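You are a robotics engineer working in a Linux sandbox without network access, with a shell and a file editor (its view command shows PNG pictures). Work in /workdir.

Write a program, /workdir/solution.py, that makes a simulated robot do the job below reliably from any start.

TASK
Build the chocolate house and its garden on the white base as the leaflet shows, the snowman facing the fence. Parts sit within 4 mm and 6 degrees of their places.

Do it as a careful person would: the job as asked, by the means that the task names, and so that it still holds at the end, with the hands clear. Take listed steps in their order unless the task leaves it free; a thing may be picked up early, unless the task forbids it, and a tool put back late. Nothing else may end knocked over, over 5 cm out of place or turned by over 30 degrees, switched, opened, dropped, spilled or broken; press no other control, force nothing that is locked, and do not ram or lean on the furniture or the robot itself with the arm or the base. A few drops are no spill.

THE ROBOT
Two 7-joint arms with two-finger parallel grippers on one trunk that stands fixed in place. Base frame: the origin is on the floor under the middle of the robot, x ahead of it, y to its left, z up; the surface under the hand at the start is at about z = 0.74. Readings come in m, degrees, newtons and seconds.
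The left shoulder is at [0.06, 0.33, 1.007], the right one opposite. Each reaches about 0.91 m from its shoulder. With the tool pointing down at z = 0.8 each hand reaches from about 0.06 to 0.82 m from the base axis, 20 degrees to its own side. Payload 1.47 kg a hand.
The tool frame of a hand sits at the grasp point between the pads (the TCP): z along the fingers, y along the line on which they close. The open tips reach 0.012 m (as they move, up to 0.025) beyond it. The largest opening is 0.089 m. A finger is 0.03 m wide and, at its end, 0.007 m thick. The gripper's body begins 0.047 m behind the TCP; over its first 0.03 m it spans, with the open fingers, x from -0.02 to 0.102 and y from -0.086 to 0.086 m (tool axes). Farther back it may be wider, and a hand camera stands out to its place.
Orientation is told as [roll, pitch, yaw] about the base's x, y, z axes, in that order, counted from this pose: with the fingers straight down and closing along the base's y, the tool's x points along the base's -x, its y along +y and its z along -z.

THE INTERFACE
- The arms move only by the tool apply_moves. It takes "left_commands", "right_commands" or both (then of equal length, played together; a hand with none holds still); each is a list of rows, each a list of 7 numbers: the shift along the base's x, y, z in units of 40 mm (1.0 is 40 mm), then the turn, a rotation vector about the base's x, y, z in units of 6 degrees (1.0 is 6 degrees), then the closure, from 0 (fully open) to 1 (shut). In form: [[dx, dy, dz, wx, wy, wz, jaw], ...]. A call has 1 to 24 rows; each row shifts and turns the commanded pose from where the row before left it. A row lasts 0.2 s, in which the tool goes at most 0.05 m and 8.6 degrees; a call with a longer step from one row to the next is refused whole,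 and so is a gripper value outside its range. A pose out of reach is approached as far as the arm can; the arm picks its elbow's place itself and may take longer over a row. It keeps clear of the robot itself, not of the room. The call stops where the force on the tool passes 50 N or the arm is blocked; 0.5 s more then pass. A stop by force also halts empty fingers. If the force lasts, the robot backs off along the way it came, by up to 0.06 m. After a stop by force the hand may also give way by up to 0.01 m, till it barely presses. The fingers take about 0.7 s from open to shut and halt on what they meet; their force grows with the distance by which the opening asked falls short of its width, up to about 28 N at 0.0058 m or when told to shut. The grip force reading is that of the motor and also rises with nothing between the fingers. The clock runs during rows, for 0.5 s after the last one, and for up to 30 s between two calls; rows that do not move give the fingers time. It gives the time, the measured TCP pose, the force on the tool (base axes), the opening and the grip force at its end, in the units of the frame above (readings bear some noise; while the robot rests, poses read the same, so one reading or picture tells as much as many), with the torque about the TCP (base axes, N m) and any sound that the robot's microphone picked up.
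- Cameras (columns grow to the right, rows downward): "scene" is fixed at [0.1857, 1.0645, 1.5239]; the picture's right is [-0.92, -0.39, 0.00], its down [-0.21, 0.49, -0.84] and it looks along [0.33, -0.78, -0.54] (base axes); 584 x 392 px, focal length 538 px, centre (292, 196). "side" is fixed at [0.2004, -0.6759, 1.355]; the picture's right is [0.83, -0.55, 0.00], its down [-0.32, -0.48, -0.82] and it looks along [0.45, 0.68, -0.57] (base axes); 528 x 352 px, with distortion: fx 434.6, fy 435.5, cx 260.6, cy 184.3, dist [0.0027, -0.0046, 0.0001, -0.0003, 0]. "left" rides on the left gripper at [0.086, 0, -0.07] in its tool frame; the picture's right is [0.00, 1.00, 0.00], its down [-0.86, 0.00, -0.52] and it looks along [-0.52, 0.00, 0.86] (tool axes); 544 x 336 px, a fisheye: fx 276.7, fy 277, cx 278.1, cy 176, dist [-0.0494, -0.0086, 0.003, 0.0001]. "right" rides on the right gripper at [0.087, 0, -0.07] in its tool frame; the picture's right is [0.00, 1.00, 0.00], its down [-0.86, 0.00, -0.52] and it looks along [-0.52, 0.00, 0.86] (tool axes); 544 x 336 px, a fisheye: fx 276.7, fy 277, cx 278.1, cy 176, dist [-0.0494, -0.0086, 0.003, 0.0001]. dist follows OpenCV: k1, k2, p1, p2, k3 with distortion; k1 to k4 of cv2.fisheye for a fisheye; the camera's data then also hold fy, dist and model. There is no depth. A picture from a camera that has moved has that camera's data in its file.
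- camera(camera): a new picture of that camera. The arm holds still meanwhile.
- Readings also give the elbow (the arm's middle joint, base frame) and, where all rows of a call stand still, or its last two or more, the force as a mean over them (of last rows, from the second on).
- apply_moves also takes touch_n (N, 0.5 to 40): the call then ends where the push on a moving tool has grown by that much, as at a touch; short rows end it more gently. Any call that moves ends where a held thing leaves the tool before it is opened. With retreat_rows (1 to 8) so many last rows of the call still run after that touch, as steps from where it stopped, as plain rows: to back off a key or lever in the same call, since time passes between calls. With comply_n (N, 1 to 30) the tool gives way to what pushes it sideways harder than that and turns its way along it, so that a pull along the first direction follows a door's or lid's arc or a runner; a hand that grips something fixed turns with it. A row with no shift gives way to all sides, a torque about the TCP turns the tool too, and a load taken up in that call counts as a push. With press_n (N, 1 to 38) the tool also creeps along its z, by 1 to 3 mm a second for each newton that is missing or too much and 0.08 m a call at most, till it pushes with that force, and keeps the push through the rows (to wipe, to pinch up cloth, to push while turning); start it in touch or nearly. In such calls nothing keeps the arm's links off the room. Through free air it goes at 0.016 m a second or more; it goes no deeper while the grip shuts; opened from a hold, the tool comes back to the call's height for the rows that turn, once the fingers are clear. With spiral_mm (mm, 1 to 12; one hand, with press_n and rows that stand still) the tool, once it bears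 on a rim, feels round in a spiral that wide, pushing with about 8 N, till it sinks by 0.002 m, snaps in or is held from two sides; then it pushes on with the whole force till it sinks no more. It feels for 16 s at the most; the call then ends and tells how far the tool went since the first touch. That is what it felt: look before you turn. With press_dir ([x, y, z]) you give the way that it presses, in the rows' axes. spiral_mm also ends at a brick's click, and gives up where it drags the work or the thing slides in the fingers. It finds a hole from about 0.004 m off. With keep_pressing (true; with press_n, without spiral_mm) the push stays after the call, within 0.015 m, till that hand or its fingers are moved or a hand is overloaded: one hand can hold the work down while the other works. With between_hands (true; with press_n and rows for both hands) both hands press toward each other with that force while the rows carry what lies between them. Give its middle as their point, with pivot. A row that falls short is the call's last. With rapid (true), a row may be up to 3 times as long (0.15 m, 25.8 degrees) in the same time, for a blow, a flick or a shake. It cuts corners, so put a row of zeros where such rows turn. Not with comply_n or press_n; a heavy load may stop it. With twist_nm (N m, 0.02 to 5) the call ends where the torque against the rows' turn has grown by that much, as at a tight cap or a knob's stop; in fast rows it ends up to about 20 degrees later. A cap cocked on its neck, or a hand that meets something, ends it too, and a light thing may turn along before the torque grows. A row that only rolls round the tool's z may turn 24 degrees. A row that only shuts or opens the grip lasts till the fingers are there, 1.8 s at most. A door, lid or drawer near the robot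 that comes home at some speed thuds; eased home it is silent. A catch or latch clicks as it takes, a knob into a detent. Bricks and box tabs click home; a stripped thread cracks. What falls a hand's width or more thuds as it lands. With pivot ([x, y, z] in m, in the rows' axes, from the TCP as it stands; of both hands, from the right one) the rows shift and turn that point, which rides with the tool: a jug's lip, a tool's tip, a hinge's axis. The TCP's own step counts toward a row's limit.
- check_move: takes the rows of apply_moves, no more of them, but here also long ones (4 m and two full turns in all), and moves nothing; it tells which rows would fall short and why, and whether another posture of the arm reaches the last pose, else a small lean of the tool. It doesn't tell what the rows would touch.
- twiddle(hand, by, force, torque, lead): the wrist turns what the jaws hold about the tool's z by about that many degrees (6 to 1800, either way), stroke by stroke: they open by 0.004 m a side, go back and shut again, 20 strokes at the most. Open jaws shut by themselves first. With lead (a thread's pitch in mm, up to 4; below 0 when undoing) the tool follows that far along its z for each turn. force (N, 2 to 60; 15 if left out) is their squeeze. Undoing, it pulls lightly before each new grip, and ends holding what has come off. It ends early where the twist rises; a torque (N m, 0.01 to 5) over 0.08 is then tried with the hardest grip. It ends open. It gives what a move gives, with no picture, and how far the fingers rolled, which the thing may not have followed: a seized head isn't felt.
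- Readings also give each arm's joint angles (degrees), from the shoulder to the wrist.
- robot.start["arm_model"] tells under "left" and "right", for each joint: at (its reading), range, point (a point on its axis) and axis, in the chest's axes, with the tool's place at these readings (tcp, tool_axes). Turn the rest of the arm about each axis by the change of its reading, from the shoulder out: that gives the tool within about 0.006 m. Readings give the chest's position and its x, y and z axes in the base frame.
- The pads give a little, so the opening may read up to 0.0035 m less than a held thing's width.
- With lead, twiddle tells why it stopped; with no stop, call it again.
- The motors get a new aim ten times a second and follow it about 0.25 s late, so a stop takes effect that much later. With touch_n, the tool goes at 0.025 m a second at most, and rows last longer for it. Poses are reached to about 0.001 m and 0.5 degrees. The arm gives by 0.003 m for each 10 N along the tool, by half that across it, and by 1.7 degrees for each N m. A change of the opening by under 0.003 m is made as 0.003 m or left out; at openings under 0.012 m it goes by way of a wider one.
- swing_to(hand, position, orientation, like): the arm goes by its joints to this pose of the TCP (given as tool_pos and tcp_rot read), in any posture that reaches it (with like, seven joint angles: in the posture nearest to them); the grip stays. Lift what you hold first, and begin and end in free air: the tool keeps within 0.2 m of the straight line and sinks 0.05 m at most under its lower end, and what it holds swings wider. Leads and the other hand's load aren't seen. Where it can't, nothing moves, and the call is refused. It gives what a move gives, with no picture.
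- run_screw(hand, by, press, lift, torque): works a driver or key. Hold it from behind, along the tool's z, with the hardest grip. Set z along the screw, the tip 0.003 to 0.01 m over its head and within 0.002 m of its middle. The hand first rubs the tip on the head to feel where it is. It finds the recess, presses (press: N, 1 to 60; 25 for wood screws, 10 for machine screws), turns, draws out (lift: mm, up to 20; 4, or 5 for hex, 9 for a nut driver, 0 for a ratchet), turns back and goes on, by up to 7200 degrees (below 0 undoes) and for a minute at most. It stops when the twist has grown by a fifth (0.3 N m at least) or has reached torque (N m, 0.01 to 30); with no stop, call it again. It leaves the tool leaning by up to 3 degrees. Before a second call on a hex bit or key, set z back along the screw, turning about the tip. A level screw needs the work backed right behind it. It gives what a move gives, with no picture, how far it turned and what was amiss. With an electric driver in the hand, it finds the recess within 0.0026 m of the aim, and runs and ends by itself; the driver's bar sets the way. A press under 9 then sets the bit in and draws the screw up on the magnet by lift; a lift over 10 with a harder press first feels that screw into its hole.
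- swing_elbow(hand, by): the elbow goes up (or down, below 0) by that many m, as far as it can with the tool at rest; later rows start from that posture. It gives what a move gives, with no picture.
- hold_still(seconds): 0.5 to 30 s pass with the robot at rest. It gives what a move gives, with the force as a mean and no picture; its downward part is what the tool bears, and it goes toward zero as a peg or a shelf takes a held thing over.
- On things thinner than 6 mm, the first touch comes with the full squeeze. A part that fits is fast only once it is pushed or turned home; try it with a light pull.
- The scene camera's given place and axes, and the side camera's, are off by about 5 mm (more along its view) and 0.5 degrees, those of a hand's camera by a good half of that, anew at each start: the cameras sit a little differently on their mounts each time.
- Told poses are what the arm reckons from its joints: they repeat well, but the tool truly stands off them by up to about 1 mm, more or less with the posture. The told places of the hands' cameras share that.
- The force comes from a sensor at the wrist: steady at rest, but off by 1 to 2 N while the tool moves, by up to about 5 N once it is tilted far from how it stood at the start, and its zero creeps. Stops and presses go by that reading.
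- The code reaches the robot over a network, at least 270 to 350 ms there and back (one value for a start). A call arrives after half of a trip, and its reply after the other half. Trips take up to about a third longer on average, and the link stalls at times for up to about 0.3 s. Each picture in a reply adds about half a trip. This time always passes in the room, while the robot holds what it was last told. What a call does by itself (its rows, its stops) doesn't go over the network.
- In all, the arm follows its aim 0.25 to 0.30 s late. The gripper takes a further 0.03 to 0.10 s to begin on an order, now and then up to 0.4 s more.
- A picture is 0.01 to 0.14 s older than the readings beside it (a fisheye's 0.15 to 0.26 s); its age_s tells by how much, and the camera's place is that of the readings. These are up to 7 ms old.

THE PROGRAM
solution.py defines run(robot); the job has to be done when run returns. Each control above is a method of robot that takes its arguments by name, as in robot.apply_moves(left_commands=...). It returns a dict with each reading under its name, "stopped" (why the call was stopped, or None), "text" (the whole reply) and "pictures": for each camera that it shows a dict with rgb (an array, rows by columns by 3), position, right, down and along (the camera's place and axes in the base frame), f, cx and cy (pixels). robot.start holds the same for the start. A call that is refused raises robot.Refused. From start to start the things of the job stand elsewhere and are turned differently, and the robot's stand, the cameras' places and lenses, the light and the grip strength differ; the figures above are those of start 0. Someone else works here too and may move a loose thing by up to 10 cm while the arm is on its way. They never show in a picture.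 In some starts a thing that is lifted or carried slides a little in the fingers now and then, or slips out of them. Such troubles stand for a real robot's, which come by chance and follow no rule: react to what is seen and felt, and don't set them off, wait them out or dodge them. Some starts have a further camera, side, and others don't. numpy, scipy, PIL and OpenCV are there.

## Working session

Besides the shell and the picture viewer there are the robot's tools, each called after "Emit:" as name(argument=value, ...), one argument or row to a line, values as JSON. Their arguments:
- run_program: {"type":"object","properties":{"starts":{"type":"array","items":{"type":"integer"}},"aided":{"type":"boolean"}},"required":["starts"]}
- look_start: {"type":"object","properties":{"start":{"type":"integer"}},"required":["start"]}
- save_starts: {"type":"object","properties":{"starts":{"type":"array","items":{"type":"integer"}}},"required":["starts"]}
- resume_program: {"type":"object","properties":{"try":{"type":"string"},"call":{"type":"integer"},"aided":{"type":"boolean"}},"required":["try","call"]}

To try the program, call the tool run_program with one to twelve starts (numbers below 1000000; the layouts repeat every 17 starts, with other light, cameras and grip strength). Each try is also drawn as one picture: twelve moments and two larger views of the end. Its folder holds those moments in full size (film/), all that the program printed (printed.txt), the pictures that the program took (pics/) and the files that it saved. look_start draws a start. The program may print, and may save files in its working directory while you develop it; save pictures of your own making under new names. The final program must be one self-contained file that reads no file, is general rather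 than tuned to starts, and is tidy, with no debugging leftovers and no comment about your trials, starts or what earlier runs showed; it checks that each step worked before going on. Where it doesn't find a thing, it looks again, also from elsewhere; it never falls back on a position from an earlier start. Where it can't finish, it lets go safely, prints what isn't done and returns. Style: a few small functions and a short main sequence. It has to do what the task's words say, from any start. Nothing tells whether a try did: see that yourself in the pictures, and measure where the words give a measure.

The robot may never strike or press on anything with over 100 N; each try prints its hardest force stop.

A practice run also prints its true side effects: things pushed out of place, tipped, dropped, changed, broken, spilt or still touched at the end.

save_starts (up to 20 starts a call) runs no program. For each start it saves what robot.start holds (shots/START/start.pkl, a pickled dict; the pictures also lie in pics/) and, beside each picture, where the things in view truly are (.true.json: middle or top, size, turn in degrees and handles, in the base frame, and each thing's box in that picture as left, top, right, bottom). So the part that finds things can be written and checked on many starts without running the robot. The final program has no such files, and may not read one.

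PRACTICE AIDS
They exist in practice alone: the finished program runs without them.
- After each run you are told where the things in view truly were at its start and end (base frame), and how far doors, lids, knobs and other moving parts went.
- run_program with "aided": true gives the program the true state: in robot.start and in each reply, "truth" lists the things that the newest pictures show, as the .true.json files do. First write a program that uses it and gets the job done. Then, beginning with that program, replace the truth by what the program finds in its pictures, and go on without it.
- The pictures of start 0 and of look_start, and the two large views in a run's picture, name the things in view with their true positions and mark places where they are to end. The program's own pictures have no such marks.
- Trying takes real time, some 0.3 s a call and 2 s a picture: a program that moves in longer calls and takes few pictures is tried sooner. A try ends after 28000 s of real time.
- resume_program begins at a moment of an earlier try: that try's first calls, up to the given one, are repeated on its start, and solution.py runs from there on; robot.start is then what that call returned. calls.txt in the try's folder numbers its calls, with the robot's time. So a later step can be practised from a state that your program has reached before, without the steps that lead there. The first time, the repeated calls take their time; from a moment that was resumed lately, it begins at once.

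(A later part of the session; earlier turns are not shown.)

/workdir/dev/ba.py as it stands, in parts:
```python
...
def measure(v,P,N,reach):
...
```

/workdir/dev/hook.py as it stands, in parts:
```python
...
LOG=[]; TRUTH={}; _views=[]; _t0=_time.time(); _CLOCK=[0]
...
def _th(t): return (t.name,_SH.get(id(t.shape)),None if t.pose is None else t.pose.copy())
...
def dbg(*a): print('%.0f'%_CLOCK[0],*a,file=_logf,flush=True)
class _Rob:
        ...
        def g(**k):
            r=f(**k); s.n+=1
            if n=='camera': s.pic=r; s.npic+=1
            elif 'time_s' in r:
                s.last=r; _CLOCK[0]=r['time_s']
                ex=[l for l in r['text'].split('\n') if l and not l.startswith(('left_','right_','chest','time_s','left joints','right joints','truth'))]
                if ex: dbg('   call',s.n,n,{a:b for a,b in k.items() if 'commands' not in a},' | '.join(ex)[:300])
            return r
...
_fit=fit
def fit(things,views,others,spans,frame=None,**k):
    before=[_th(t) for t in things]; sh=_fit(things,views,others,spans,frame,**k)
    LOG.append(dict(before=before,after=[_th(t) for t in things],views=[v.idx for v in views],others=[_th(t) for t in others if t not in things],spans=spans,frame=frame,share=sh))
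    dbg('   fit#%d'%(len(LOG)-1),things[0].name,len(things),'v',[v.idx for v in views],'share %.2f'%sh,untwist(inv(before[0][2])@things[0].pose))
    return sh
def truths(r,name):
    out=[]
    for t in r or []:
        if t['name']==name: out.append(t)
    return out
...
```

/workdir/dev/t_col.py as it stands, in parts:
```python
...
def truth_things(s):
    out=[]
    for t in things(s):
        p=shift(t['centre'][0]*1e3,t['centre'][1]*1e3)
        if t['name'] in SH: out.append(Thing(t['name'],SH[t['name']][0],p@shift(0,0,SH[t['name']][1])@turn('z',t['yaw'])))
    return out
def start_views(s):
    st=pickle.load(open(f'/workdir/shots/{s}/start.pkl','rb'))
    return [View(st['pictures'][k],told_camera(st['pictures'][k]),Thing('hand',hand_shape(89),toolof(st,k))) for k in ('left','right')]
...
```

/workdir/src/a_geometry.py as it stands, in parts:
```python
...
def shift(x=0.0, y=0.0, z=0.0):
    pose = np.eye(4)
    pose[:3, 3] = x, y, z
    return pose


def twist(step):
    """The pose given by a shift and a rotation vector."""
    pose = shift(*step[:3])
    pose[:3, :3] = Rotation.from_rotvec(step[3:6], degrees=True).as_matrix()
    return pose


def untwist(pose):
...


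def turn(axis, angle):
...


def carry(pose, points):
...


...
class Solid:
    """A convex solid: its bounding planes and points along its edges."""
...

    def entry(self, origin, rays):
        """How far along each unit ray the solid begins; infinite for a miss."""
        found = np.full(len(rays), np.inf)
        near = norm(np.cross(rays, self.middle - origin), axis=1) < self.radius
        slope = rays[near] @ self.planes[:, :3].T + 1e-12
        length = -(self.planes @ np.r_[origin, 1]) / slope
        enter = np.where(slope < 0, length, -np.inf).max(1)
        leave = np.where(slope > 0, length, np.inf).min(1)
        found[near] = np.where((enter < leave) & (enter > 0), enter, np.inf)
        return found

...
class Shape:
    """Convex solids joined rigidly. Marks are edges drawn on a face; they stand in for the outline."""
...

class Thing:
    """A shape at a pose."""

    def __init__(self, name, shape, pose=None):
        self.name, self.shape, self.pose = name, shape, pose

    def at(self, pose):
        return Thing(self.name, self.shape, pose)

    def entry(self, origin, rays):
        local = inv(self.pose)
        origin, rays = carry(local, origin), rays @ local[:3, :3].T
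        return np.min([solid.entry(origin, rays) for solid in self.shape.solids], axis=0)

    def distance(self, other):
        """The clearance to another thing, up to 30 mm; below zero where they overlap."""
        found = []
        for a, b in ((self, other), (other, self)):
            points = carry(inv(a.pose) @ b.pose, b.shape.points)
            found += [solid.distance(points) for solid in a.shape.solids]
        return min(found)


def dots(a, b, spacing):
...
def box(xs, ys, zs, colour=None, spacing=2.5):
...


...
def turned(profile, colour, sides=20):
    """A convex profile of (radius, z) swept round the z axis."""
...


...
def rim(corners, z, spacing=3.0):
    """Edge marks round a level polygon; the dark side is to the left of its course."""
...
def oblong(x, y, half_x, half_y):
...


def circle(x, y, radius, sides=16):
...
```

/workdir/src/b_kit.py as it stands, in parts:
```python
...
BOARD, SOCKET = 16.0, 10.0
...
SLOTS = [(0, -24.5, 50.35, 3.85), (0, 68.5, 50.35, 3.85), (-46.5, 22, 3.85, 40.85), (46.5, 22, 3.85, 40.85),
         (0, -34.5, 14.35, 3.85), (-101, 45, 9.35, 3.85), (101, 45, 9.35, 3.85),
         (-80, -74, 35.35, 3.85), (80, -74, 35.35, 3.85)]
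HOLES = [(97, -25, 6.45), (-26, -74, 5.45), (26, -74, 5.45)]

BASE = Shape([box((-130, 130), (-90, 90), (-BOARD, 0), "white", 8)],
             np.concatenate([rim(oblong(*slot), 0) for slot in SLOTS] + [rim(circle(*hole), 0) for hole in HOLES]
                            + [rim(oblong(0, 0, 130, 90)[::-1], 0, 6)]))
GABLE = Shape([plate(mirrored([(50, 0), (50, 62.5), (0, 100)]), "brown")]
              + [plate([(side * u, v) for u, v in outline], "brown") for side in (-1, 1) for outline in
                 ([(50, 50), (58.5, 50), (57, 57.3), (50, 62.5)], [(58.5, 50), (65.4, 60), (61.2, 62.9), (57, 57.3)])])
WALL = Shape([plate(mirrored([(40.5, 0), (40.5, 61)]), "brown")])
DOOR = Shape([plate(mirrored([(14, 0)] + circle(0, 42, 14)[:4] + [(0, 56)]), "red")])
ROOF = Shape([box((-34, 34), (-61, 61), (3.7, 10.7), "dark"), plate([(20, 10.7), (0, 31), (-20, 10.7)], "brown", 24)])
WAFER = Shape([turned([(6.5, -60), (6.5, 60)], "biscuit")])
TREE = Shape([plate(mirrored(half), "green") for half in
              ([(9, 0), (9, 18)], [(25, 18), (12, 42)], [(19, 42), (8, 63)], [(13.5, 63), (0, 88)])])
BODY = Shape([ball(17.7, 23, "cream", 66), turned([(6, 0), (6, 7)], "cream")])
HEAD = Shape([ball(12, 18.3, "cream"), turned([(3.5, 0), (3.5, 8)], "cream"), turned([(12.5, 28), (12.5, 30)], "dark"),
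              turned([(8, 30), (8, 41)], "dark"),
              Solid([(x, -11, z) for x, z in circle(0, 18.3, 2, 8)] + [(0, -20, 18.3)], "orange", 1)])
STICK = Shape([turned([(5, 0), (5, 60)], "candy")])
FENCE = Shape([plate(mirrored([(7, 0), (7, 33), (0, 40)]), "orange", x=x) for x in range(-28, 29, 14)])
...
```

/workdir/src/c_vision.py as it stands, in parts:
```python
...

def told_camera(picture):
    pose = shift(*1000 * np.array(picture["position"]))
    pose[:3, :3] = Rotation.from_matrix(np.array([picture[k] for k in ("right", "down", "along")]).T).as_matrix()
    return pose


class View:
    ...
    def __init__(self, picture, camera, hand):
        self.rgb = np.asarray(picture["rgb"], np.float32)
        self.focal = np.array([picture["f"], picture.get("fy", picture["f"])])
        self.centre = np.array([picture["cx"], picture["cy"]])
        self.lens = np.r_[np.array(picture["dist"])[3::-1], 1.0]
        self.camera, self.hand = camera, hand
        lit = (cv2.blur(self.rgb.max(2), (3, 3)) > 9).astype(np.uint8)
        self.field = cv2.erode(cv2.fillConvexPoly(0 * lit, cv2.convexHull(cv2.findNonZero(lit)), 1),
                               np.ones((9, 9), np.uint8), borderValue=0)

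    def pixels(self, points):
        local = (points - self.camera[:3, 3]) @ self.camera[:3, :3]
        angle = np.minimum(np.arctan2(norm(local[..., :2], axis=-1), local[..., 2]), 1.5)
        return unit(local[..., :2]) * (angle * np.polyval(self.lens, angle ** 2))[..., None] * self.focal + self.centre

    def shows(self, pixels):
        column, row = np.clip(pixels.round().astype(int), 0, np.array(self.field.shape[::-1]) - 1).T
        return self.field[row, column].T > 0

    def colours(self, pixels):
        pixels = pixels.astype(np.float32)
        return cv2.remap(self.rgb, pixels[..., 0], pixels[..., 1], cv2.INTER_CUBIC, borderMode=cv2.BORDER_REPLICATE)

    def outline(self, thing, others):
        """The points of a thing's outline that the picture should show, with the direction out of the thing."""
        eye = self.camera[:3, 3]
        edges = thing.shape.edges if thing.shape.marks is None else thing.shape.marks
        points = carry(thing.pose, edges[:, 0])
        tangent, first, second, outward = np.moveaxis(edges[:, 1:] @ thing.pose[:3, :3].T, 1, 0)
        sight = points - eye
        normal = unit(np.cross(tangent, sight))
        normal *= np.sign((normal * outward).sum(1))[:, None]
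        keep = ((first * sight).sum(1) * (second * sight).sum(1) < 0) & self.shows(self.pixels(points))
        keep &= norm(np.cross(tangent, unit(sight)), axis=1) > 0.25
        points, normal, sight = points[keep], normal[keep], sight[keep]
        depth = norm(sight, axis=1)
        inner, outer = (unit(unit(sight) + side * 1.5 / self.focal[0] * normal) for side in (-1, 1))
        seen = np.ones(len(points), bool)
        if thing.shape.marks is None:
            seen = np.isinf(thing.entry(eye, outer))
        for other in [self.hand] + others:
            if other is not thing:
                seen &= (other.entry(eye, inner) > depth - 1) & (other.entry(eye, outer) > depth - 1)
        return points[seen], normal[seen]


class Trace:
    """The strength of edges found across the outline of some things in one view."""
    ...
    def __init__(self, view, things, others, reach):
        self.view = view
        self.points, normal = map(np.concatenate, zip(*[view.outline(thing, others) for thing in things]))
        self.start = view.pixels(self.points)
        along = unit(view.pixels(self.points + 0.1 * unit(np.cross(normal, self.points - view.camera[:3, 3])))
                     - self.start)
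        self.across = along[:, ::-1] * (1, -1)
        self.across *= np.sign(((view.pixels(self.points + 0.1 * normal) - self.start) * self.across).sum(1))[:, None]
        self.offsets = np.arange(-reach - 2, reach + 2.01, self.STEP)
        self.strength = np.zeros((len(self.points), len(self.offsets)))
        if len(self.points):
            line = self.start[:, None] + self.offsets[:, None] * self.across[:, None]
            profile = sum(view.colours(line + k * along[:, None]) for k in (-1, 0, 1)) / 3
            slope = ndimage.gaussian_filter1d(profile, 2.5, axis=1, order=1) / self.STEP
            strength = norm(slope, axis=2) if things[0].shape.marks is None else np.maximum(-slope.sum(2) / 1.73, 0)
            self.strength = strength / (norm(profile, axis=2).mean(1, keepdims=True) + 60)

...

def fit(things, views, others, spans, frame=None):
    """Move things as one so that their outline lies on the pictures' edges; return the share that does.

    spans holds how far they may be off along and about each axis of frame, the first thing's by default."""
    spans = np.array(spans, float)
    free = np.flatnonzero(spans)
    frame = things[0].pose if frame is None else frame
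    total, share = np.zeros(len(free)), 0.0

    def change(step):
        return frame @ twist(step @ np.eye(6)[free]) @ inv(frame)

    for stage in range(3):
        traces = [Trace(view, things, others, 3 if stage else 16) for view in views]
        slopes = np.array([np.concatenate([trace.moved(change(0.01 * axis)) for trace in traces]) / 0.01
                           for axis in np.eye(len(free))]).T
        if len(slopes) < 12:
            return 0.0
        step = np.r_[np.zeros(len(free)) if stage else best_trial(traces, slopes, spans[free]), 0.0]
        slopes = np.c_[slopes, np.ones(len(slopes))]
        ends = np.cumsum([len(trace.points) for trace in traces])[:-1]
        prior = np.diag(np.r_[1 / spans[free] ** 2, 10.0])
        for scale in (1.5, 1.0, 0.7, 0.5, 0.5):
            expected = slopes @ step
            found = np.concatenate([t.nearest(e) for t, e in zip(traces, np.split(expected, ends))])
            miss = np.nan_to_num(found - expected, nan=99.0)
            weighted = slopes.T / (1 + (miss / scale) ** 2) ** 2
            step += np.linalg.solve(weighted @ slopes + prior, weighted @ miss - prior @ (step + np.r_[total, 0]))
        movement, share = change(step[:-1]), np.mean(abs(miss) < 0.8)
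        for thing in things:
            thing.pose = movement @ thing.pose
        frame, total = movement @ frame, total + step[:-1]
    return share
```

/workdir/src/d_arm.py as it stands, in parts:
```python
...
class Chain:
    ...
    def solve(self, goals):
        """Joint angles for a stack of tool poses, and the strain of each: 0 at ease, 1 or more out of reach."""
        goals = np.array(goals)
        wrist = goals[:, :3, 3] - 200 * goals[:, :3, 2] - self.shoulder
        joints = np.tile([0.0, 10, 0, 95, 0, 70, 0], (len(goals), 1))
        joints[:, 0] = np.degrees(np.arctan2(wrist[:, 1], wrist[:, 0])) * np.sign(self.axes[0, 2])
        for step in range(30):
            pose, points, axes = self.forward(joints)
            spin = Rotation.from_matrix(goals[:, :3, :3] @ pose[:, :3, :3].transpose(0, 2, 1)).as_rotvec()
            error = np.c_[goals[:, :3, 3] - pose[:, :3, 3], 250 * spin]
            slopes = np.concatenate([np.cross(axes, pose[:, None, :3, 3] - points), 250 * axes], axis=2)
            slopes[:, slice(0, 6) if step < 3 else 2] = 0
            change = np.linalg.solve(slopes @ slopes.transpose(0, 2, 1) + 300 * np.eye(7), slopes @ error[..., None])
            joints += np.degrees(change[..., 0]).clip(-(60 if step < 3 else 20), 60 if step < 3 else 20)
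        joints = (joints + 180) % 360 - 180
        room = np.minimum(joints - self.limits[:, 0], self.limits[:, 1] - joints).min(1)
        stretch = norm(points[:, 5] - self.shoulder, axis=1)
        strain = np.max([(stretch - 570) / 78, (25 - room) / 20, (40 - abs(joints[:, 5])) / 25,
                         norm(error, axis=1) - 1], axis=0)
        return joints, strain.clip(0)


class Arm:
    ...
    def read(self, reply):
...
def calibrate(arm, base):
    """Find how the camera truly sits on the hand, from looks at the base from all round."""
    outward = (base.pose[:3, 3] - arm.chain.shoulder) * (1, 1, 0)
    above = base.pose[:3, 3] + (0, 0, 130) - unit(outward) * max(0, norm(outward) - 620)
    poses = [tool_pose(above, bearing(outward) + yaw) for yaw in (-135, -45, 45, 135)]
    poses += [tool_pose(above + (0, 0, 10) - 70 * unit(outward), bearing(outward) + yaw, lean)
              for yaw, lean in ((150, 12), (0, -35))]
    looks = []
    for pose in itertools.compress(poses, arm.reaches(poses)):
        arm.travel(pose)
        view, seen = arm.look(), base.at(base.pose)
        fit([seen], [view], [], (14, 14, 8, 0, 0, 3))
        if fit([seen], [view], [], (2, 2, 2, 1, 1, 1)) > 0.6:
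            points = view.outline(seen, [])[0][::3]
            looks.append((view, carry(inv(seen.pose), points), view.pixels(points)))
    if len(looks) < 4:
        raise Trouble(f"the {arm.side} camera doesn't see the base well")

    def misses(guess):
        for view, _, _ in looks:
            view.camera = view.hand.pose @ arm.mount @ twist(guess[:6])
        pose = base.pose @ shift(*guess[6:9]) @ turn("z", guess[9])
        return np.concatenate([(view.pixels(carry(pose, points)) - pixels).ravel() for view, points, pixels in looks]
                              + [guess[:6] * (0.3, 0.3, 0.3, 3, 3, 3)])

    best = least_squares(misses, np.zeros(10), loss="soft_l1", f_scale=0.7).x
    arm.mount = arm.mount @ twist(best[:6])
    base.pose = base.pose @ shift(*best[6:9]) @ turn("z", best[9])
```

```bash
cd /workdir; python3 - <<'E'
s=open('src/a_geometry.py').read()
a=s.index('class Thing:'); b=s.index('    def entry(self, origin, rays):\n        local')
s=s[:a]+'''class Thing:
    """A shape at a pose. It moves along with its carrier, if it has one."""

    def __init__(self, name, shape, pose=np.eye(4), carrier=None):
        self.name, self.shape, self.local, self.carrier = name, shape, pose, carrier

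    @property
    def pose(self):
        return self.local if self.carrier is None else self.carrier.pose @ self.local

    @pose.setter
    def pose(self, pose):
        self.local = pose if self.carrier is None else inv(self.carrier.pose) @ pose

    def put_on(self, carrier):
        pose = self.pose
        self.carrier = carrier
        self.pose = pose

    def at(self, pose):
        return Thing(self.name, self.shape, pose)

'''+s[b:]
open('src/a_geometry.py','w').write(s)

s=open('src/b_kit.py').read()
s=s.replace('''BASE = Shape([box((-130, 130), (-90, 90), (-BOARD, 0), "white", 8)],
             np.concatenate([rim(oblong(*slot), 0) for slot in SLOTS] + [rim(circle(*hole), 0) for hole in HOLES]
                            + [rim(oblong(0, 0, 130, 90)[::-1], 0, 6)]))''','''SLAB = box((-130, 130), (-90, 90), (-BOARD, 0), "white", 5)
BASE = Shape([SLAB], np.concatenate([rim(oblong(*slot), 0) for slot in SLOTS] + [rim(circle(*hole), 0) for hole in HOLES]
                                    + [SLAB.edges[SLAB.edges[:, 0, 2] > -0.1]]))
RACK = Shape([box((-70, 70), (-108, 108), (-BOARD, 0), spacing=8)])
TRAY = Shape([box((-97, 97), (-104, 100), (-BOARD, 0), spacing=8)])''')
s=s.replace('''WAFER = Shape([turned([(6.5, -60), (6.5, 60)], "biscuit")])''','''WAFER = Shape([Solid([(x, y, z) for x in (-60, 60) for y, z in circle(0, 6.5, 6.5, 20)])])''')
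open('src/b_kit.py','w').write(s)

s=open('src/c_vision.py').read()
s=s.replace('''def fit(things, views, others, spans, frame=None):
    """Move things as one so that their outline lies on the pictures' edges; return the share that does.

    spans holds how far they may be off along and about each axis of frame, the first thing's by default."""
    spans = np.array(spans, float)
    free = np.flatnonzero(spans)
    frame = things[0].pose if frame is None else frame
    total, share = np.zeros(len(free)), 0.0

    def change(step):
        return frame @ twist(step @ np.eye(6)[free]) @ inv(frame)
''','''def fit(thing, views, others, spans, traced=None):
    """Move a thing so that its outline, or that of what it carries, lies on the pictures' edges.

    spans holds how far it may be off along and about its own axes. Returns the share of the outline that is met."""
    spans = np.array(spans, float)
    free = np.flatnonzero(spans)
    total, share = np.zeros(len(free)), 0.0

    def change(step):
        return thing.pose @ twist(step @ np.eye(6)[free]) @ inv(thing.pose)
''')
s=s.replace("Trace(view, things, others, 3 if stage else 16)","Trace(view, traced or [thing], others, 3 if stage else 16)")
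s=s.replace('''        movement, share = change(step[:-1]), np.mean(abs(miss) < 0.8)
        for thing in things:
            thing.pose = movement @ thing.pose
        frame, total = movement @ frame, total + step[:-1]
''','''        thing.pose, total, share = change(step[:-1]) @ thing.pose, total + step[:-1], np.mean(abs(miss) < 0.8)
''')
s=s.replace('''    def outline(self, thing, others):''','''    def tones(self, table):
        """For each colour of the kit, how much each pixel looks like it, taking the table's wood as the measure."""
        if self.likeness is None:
            level = np.log(cv2.GaussianBlur(self.rgb, (0, 0), 0.8) + 8)
            tone = np.dstack([level.mean(2), level[..., 0] - level[..., 1], level[..., 2] - level[..., 1]])
            wood = self.pixels(np.dstack([*np.meshgrid(XS, YS), np.full((len(YS), len(XS)), table)]).reshape(-1, 3))
            column, row = wood[self.shows(wood, self.clear)].round().astype(int).T
            tone -= np.median(tone[row, column], axis=0)
            near = {name: np.exp(-0.5 * (((tone - mean) / spread) ** 2).sum(2)) for name, (mean, spread) in TONES.items()}
            total = sum(near.values()) + 0.003
            self.likeness = {name: np.float32(value / total) for name, value in near.items()}
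        return self.likeness

    def outline(self, thing, others):''')
s=s.replace('''np.ones((9, 9), np.uint8), borderValue=0)
''','''np.ones((9, 9), np.uint8), borderValue=0)
        self.clear, self.likeness = self.field.copy(), None
        for finger in hand.shape.solids[:4]:
            cv2.fillConvexPoly(self.clear, cv2.convexHull(np.int32(self.pixels(carry(hand.pose, finger.edges[:, 0])))), 0)
''')
s=s.replace('''    def shows(self, pixels):
        column, row = np.clip(pixels.round().astype(int), 0, np.array(self.field.shape[::-1]) - 1).T
        return self.field[row, column].T > 0

    def colours(self, pixels):
        pixels = pixels.astype(np.float32)
        return cv2.remap(self.rgb, pixels[..., 0], pixels[..., 1], cv2.INTER_CUBIC, borderMode=cv2.BORDER_REPLICATE)
''','''    @staticmethod
    def shows(pixels, mask):
        column, row = np.clip(pixels.round().astype(int), 0, np.array(mask.shape[::-1]) - 1).T
        return mask[row, column].T > 0
''')
s=s.replace("self.shows(self.pixels(points))","self.shows(self.pixels(points), self.field)")
s=s.replace("view.colours(line + k * along[:, None])","sample(view.rgb, line + k * along[:, None])")
s=s.replace('''def told_camera(picture):''','''XS, YS = np.arange(260.0, 841, 4), np.arange(-560.0, 561, 4)

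# Brightness, redness and blueness on a log scale against the table's wood, with their spread.
TONES = {"wood": ((0, 0, 0), (0.35, 0.05, 0.06)), "board": ((-0.15, 0.1, -0.1), (0.35, 0.05, 0.06)),
         "white": ((0.5, -0.14, 0.2), (0.35, 0.04, 0.05)), "cream": ((0.3, -0.09, 0.08), (0.3, 0.035, 0.05)),
         "brown": ((-0.7, 0.25, -0.08), (0.3, 0.08, 0.09)), "dark": ((-1.1, 0.12, 0.1), (0.33, 0.09, 0.08)),
         "red": ((-0.4, 0.65, 0.2), (0.4, 0.2, 0.12)), "green": ((-0.6, -0.5, -0.32), (0.4, 0.17, 0.14)),
         "orange": ((-0.35, 0.28, -0.42), (0.35, 0.12, 0.11)), "candy": ((0.05, 0.15, 0.2), (0.35, 0.14, 0.08))}


def sample(image, pixels):
    pixels = pixels.astype(np.float32)
    return cv2.remap(image, pixels[..., 0], pixels[..., 1], cv2.INTER_CUBIC, borderMode=cv2.BORDER_REPLICATE)


def told_camera(picture):''')
s+='''

def colour_probes(thing, traced):
    """Points in a thing's frame that should show a colour (weight above 0) or lie just beside it (below 0)."""
    random, probes = np.random.default_rng(0), []
    for part in traced:
        for solid in filter(lambda solid: solid.colour and solid.radius > 7, part.shape.solids):
            low, high = solid.corners.min(0), solid.corners.max(0)
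            points = random.uniform(low - (14, 14, 0), high + (14, 14, 0), (4000, 3))
            depth = (points @ solid.planes[:, :3].T + solid.planes[:, 3]).max(1)
            upper = points[:, 2] > 0.3 * high[2] + 0.7 * low[2]
            count = int(solid.radius)
            for chosen, weight in ((depth < -1, 1.0), (depth > 7, -0.6)):
                probes += [(point, solid.colour, weight)
                           for point in carry(inv(thing.pose) @ part.pose, points[chosen & upper][:count])]
    return probes


def likely_poses(thing, traced, views, table, yaws, count):
    """The level poses anywhere on the table at which the colours match best, each with its score."""
    @functools.lru_cache(None)
    def floor_plan(height, colour):
        grid = np.dstack([*np.meshgrid(XS, YS), np.full((len(YS), len(XS)), height)])
        total, weight = 0.0, 0.3
        for view in views:
            pixels = view.pixels(grid)
            seen = view.shows(pixels, view.clear) * (380 / norm(grid - view.camera[:3, 3], axis=2)) ** 3
            total, weight = total + seen * sample(view.tones(table)[colour], pixels), weight + seen
        return np.pad(np.float32(total / weight), 50)

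    probes, z = colour_probes(thing, traced), thing.pose[2, 3]
    scores = np.zeros((len(yaws), len(YS), len(XS)), np.float32)
    for score, yaw in zip(scores, yaws):
        for point, (_, colour, weight) in zip(carry(turn("z", yaw), np.array([p[0] for p in probes])), probes):
            column, row = 50 + np.rint(point[:2] / 4).astype(int)
            score += weight * floor_plan(8 * round((z + point[2]) / 8), colour)[row:row + len(YS), column:column + len(XS)]
    scores /= sum(weight > 0 for _, _, weight in probes)
    peaks = np.argwhere(scores == ndimage.maximum_filter(scores, 9, mode=("wrap", "nearest", "nearest")))
    peaks = sorted(peaks, key=lambda peak: -scores[tuple(peak)])[:count]
    return [(shift(XS[i], YS[j], z) @ turn("z", yaws[k]), scores[k, j, i]) for k, j, i in peaks]
'''
open('src/c_vision.py','w').write(s)
s=open('src/d_arm.py').read()
s=s.replace("fit([seen]","fit(seen").replace("strain = np.max([(stretch - 570) / 78,","strain = np.max([(stretch - 570) / 78, (330 - stretch) / 70,")
open('src/d_arm.py','w').write(s)
s=open('dev/hook.py').read()
a=s.index('def fit('); b=s.index('def truths')
s=s[:a]+'''def fit(thing,views,others,spans,traced=None,**k):
    things=traced or [thing]; p0=thing.pose; before=[_th(t) for t in things]; sh=_fit(thing,views,others,spans,traced,**k)
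    LOG.append(dict(before=before,after=[_th(t) for t in things],views=[v.idx for v in views],others=[_th(t) for t in others if t not in things],spans=spans,frame=p0,share=sh))
    dbg('   fit#%d'%(len(LOG)-1),thing.name,len(things),'v',[v.idx for v in views],'share %.2f'%sh,untwist(inv(p0)@thing.pose))
    return sh
'''+s[b:]
open('dev/hook.py','w').write(s)
E
dev/build.sh; cat > dev/t_search.py <<'E'
import sys; sys.path.insert(0,'dev')
from t_col import *
Y=np.arange(0,360,6)
for s in range(17):
    T=truth_things(s); g=lambda n:[t for t in T if t.name==n]; vs=start_views(s); t0=time.time()
    base=Thing('base',BASE,shift(0,0,756)); rack=Thing('rack',RACK,shift(0,0,756)); tray=Thing('tray',TRAY,shift(0,0,756))
    rp=[Thing('',sh,shift(0,y,-10),rack) for sh,y in ((DOOR,-84),(WALL,-42),(WALL,0),(GABLE,42),(GABLE,84))]
    tp=[Thing('',sh,shift(x,y,-10),tray) for sh,x,y in ((TREE,-47,77),(TREE,47,77),(FENCE,-47,33),(FENCE,47,33),(STICK,-72,-19),(STICK,-26,-19))]
    tr=[t.pose for t in sorted(g('fir tree'),key=lambda t:-t.pose[1,3])][0]@shift(47,-77)
    out=[]
    for th,traced,ys,tru in ((base,None,Y,[g('snow base')[0].pose]),(rack,rp,Y,[g('door slab')[0].pose@shift(0,84)]),(tray,tp,Y,[tr]),(Thing('roof',ROOF,shift(0,0,740)),None,Y[:30],[t.pose for t in g('roof slab')]),(Thing('body',BODY,shift(0,0,740)),None,[0],[t.pose for t in g('snowman body')]),(Thing('head',HEAD,shift(0,0,740)),None,[0],[])):
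        c=likely_poses(th,traced or [th],vs,740,ys,3)
        out.append(th.name[:4]+' '+' '.join(('%d'%min(norm(p[:2,3]-q[:2,3]) for q in tru) if tru else '(%d,%d)'%tuple(p[:2,3]))+'/%.2f'%sc for p,sc in c[:3 if th.name in 'base roof' else 2]))
    print(s,' | '.join(out),'%.0fs'%(time.time()-t0))
E
python3 dev/t_search.py
```

```text
616 solution.py
0 base 2/0.61 2/0.59 61/0.42 | rack 0/0.41 61/0.26 | tray 5/0.50 59/0.24 | roof 3/0.30 10/0.23 76/0.17 | body 10/0.40 823/0.33 | head (508,-328)/0.29 (584,320)/0.21 4s
1 base 3/0.67 3/0.65 59/0.44 | rack 1/0.34 52/0.26 | tray 3/0.55 60/0.27 | roof 4/0.39 2/0.29 43/0.18 | body 9/0.51 266/0.33 | head (460,-364)/0.32 (396,-120)/0.26 4s
2 base 7/0.63 3/0.62 69/0.43 | rack 6/0.44 45/0.30 | tray 1/0.58 66/0.27 | roof 11/0.31 15/0.20 291/0.19 | body 2/0.43 161/0.28 | head (420,8)/0.28 (688,-140)/0.21 4s
3 base 5/0.66 5/0.65 57/0.44 | rack 6/0.27 59/0.20 | tray 1/0.58 65/0.27 | roof 5/0.37 2/0.35 54/0.18 | body 7/0.57 861/0.28 | head (492,-288)/0.31 (720,-148)/0.23 4s
4 base 1/0.64 1/0.64 57/0.43 | rack 3/0.22 61/0.18 | tray 4/0.60 61/0.29 | roof 6/0.35 7/0.33 19/0.27 | body 885/0.45 10/0.44 | head (296,360)/0.24 (280,132)/0.22 4s
5 base 2/0.64 2/0.63 58/0.43 | rack 7/0.27 49/0.21 | tray 6/0.56 64/0.27 | roof 16/0.37 8/0.36 8/0.35 | body 7/0.68 401/0.32 | head (384,-48)/0.36 (592,-300)/0.28 4s
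6 base 3/0.66 3/0.65 67/0.44 | rack 4/0.41 63/0.26 | tray 2/0.55 62/0.27 | roof 13/0.37 10/0.32 22/0.25 | body 5/0.57 892/0.29 | head (580,-428)/0.26 (732,-268)/0.24 4s
7 base 3/0.68 4/0.67 61/0.46 | rack 2/0.35 117/0.22 | tray 8/0.56 60/0.27 | roof 12/0.42 15/0.36 51/0.21 | body 6/0.71 400/0.36 | head (404,-144)/0.35 (800,-32)/0.24 4s
8 base 3/0.70 2/0.70 50/0.46 | rack 6/0.40 45/0.26 | tray 4/0.48 61/0.23 | roof 9/0.38 15/0.33 21/0.26 | body 1/0.56 713/0.40 | head (560,-356)/0.28 (464,-244)/0.26 4s
9 base 4/0.66 4/0.65 49/0.44 | rack 3/0.36 62/0.25 | tray 4/0.61 64/0.30 | roof 8/0.41 7/0.40 69/0.21 | body 7/0.60 806/0.38 | head (532,-444)/0.32 (784,-252)/0.28 4s
10 base 4/0.64 8/0.63 28/0.46 | rack 8/0.43 65/0.28 | tray 1/0.44 64/0.20 | roof 2/0.42 2/0.29 3/0.25 | body 6/0.45 326/0.43 | head (540,304)/0.26 (444,-528)/0.24 4s
11 base 5/0.64 4/0.63 59/0.42 | rack 1/0.50 45/0.31 | tray 4/0.49 43/0.24 | roof 5/0.34 7/0.34 7/0.33 | body 4/0.41 213/0.31 | head (752,-340)/0.21 (792,-224)/0.20 4s
12 base 7/0.66 3/0.65 50/0.43 | rack 18/0.31 55/0.23 | tray 5/0.61 67/0.33 | roof 3/0.40 4/0.38 45/0.19 | body 1/0.63 294/0.36 | head (564,-416)/0.32 (604,-348)/0.30 4s
13 base 4/0.43 4/0.43 61/0.29 | rack 2/0.30 71/0.19 | tray 4/0.38 61/0.18 | roof 15/0.29 594/0.19 551/0.18 | body 5/0.46 544/0.39 | head (432,4)/0.25 (488,-528)/0.23 4s
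14 base 3/0.54 3/0.54 52/0.38 | rack 3/0.35 39/0.22 | tray 6/0.47 63/0.22 | roof 4/0.33 6/0.26 16/0.24 | body 7/0.67 481/0.33 | head (400,84)/0.34 (632,244)/0.23 4s
15 base 5/0.67 4/0.66 56/0.46 | rack 9/0.41 54/0.25 | tray 2/0.49 64/0.24 | roof 8/0.42 0/0.35 41/0.23 | body 3/0.62 506/0.25 | head (348,-184)/0.34 (608,352)/0.25 6s
16 base 5/0.71 2/0.69 58/0.47 | rack 3/0.41 76/0.26 | tray 1/0.49 66/0.23 | roof 6/0.38 5/0.34 4/0.28 | body 4/0.43 433/0.32 | head (412,-208)/0.33 (336,-116)/0.25 5s
```

```bash
cd /workdir; ls; ls src dev runs; wc -l src/*.py dev/*.py; cat src/a_geometry.py
```

```text
__pycache__
dev
pics
runs
shots
solution.py
src
start0
v
dev:
ba.py
ba2.py
build.sh
cam.py
core.py
e1.py
e2.py
e3.py
e4.py
e5.py
e6.py
e7.py
hook.py
kin.py
lay.py
lib0.py
show.py
t_col.py
t_dims.py
t_hand.py
t_rack.py
t_search.py
t_tray.py
tools.py
x1.py
x2.py

runs:
002_start0
003_start0
004_start0
005_start0
006_start0
007_start0
008_start0
009_start0
010_start0

src:
a_geometry.py
b_kit.py
c_vision.py
d_arm.py
   189 src/a_geometry.py
    54 src/b_kit.py
   209 src/c_vision.py
   164 src/d_arm.py
    80 dev/ba.py
    23 dev/ba2.py
    53 dev/cam.py
   616 dev/core.py
     8 dev/e1.py
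    61 dev/e2.py
    25 dev/e3.py
    18 dev/e4.py
    16 dev/e5.py
    16 dev/e6.py
    32 dev/e7.py
    48 dev/hook.py
    30 dev/kin.py
    12 dev/lay.py
    50 dev/lib0.py
    13 dev/show.py
    30 dev/t_col.py
    34 dev/t_dims.py
     8 dev/t_hand.py
    12 dev/t_rack.py
    14 dev/t_search.py
    24 dev/t_tray.py
    41 dev/tools.py
    49 dev/x1.py
    17 dev/x2.py
  1946 total
"""Build the chocolate house and its garden, in the order of the leaflet.

Lengths are in mm, angles in degrees and poses are 4 x 4 matrices in the robot's base frame.
"""
import functools
import itertools

import cv2
import numpy as np
from numpy.linalg import inv, norm
from scipy import ndimage
from scipy.optimize import least_squares
from scipy.spatial import ConvexHull
from scipy.spatial.transform import Rotation


class Trouble(Exception):
    """A step did not work."""


# ---------------------------------------------------------------- poses

def shift(x=0.0, y=0.0, z=0.0):
    pose = np.eye(4)
    pose[:3, 3] = x, y, z
    return pose


def twist(step):
    """The pose given by a shift and a rotation vector."""
    pose = shift(*step[:3])
    pose[:3, :3] = Rotation.from_rotvec(step[3:6], degrees=True).as_matrix()
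    return pose


def untwist(pose):
    return np.r_[pose[:3, 3], Rotation.from_matrix(pose[:3, :3]).as_rotvec(degrees=True)]


def turn(axis, angle):
    return twist(angle * np.eye(6)[3 + "xyz".index(axis)])


def carry(pose, points):
    return points @ pose[:3, :3].T + pose[:3, 3]


def unit(vectors):
    return vectors / (norm(vectors, axis=-1, keepdims=True) + 1e-12)


def gap(start, goal):
    """Shift and turn from one pose to another, in the base's axes."""
    return np.r_[goal[:3, 3] - start[:3, 3], untwist(goal @ inv(start))[3:]]


def stepped(pose, step):
    """The pose shifted, and turned about its own origin, in the base's axes."""
    return shift(*pose[:3, 3]) @ twist(step) @ shift(*-pose[:3, 3]) @ pose


DOWN = turn("y", 180)


# ---------------------------------------------------------------- shapes

class Solid:
    """A convex solid: its bounding planes and points along its edges."""

    def __init__(self, corners, colour=None, spacing=2.5):
        self.corners, self.colour = np.array(corners, float), colour
        hull = ConvexHull(self.corners)
        self.planes = np.unique(hull.equations.round(5), axis=0)
        self.middle = self.corners.mean(0)
        self.radius = norm(self.corners - self.middle, axis=1).max()
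        edges = []
        for face, others in enumerate(hull.neighbors):
            for corner, other in enumerate(others):
                first, second = hull.equations[[face, other], :3]
                if face < other and first @ second < 0.9999:
                    a, b = self.corners[np.delete(hull.simplices[face], corner)]
                    edges += [[p, unit(b - a), first, second, first + second] for p in dots(a, b, spacing)]
        self.edges = np.array(edges)

    def entry(self, origin, rays):
        """How far along each unit ray the solid begins; infinite for a miss."""
        found = np.full(len(rays), np.inf)
        near = norm(np.cross(rays, self.middle - origin), axis=1) < self.radius
        slope = rays[near] @ self.planes[:, :3].T + 1e-12
        length = -(self.planes @ np.r_[origin, 1]) / slope
        enter = np.where(slope < 0, length, -np.inf).max(1)
        leave = np.where(slope > 0, length, np.inf).min(1)
        found[near] = np.where((enter < leave) & (enter > 0), enter, np.inf)
        return found

    def distance(self, points, limit=30.0):
        near = points[norm(points - self.middle, axis=1) < self.radius + limit]
        return (near @ self.planes[:, :3].T + self.planes[:, 3]).max(1).min(initial=limit)


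class Shape:
    """Convex solids joined rigidly. Marks are edges drawn on a face; they stand in for the outline."""

    def __init__(self, solids, marks=None):
        self.solids, self.marks = solids, marks
        self.edges = np.concatenate([solid.edges for solid in solids])
        self.points = self.edges[:, 0]


class Thing:
    """A shape at a pose. It moves along with its carrier, if it has one."""

    def __init__(self, name, shape, pose=np.eye(4), carrier=None):
        self.name, self.shape, self.local, self.carrier = name, shape, pose, carrier

    @property
    def pose(self):
        return self.local if self.carrier is None else self.carrier.pose @ self.local

    @pose.setter
    def pose(self, pose):
        self.local = pose if self.carrier is None else inv(self.carrier.pose) @ pose

    def put_on(self, carrier):
        pose = self.pose
        self.carrier = carrier
        self.pose = pose

    def at(self, pose):
        return Thing(self.name, self.shape, pose)

    def entry(self, origin, rays):
        local = inv(self.pose)
        origin, rays = carry(local, origin), rays @ local[:3, :3].T
        return np.min([solid.entry(origin, rays) for solid in self.shape.solids], axis=0)

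    def distance(self, other):
        """The clearance to another thing, up to 30 mm; below zero where they overlap."""
        found = []
        for a, b in ((self, other), (other, self)):
            points = carry(inv(a.pose) @ b.pose, b.shape.points)
            found += [solid.distance(points) for solid in a.shape.solids]
        return min(found)


def dots(a, b, spacing):
    count = max(1, round(norm(b - a) / spacing))
    return a + (np.arange(count)[:, None] + 0.5) / count * (b - a)


def box(xs, ys, zs, colour=None, spacing=2.5):
    return Solid(list(itertools.product(xs, ys, zs)), colour, spacing)


def plate(outline, colour, thickness=7.0, x=0.0):
    """A convex outline in x and z, given thickness along y."""
    return Solid([(x + u, y, v) for u, v in outline for y in (-thickness / 2, thickness / 2)], colour)


def mirrored(half):
    return half + [(-u, v) for u, v in half if u]


def turned(profile, colour, sides=20):
    """A convex profile of (radius, z) swept round the z axis."""
    angles = np.arange(sides) * 2 * np.pi / sides
    return Solid([(r * np.cos(a), r * np.sin(a), z) for r, z in profile for a in angles], colour)


def ball(radius, height, colour, top=80):
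    angles = np.radians(np.linspace(-80, top, 11))
    return turned([(radius * np.cos(a), height + radius * np.sin(a)) for a in angles], colour)


def rim(corners, z, spacing=3.0):
    """Edge marks round a level polygon; the dark side is to the left of its course."""
    corners = np.array([(x, y, z) for x, y in corners], float)
    up, marks = np.array([0.0, 0.0, 1.0]), []
    for a, b in zip(corners, np.roll(corners, -1, axis=0)):
        marks += [[p, unit(b - a), up, -up, np.cross(up, unit(b - a))] for p in dots(a, b, spacing)]
    return np.array(marks)


def oblong(x, y, half_x, half_y):
    return [(x - half_x, y - half_y), (x + half_x, y - half_y), (x + half_x, y + half_y), (x - half_x, y + half_y)]


def circle(x, y, radius, sides=16):
    return [(x + radius * np.cos(a), y + radius * np.sin(a)) for a in np.arange(sides) * 2 * np.pi / sides]
```

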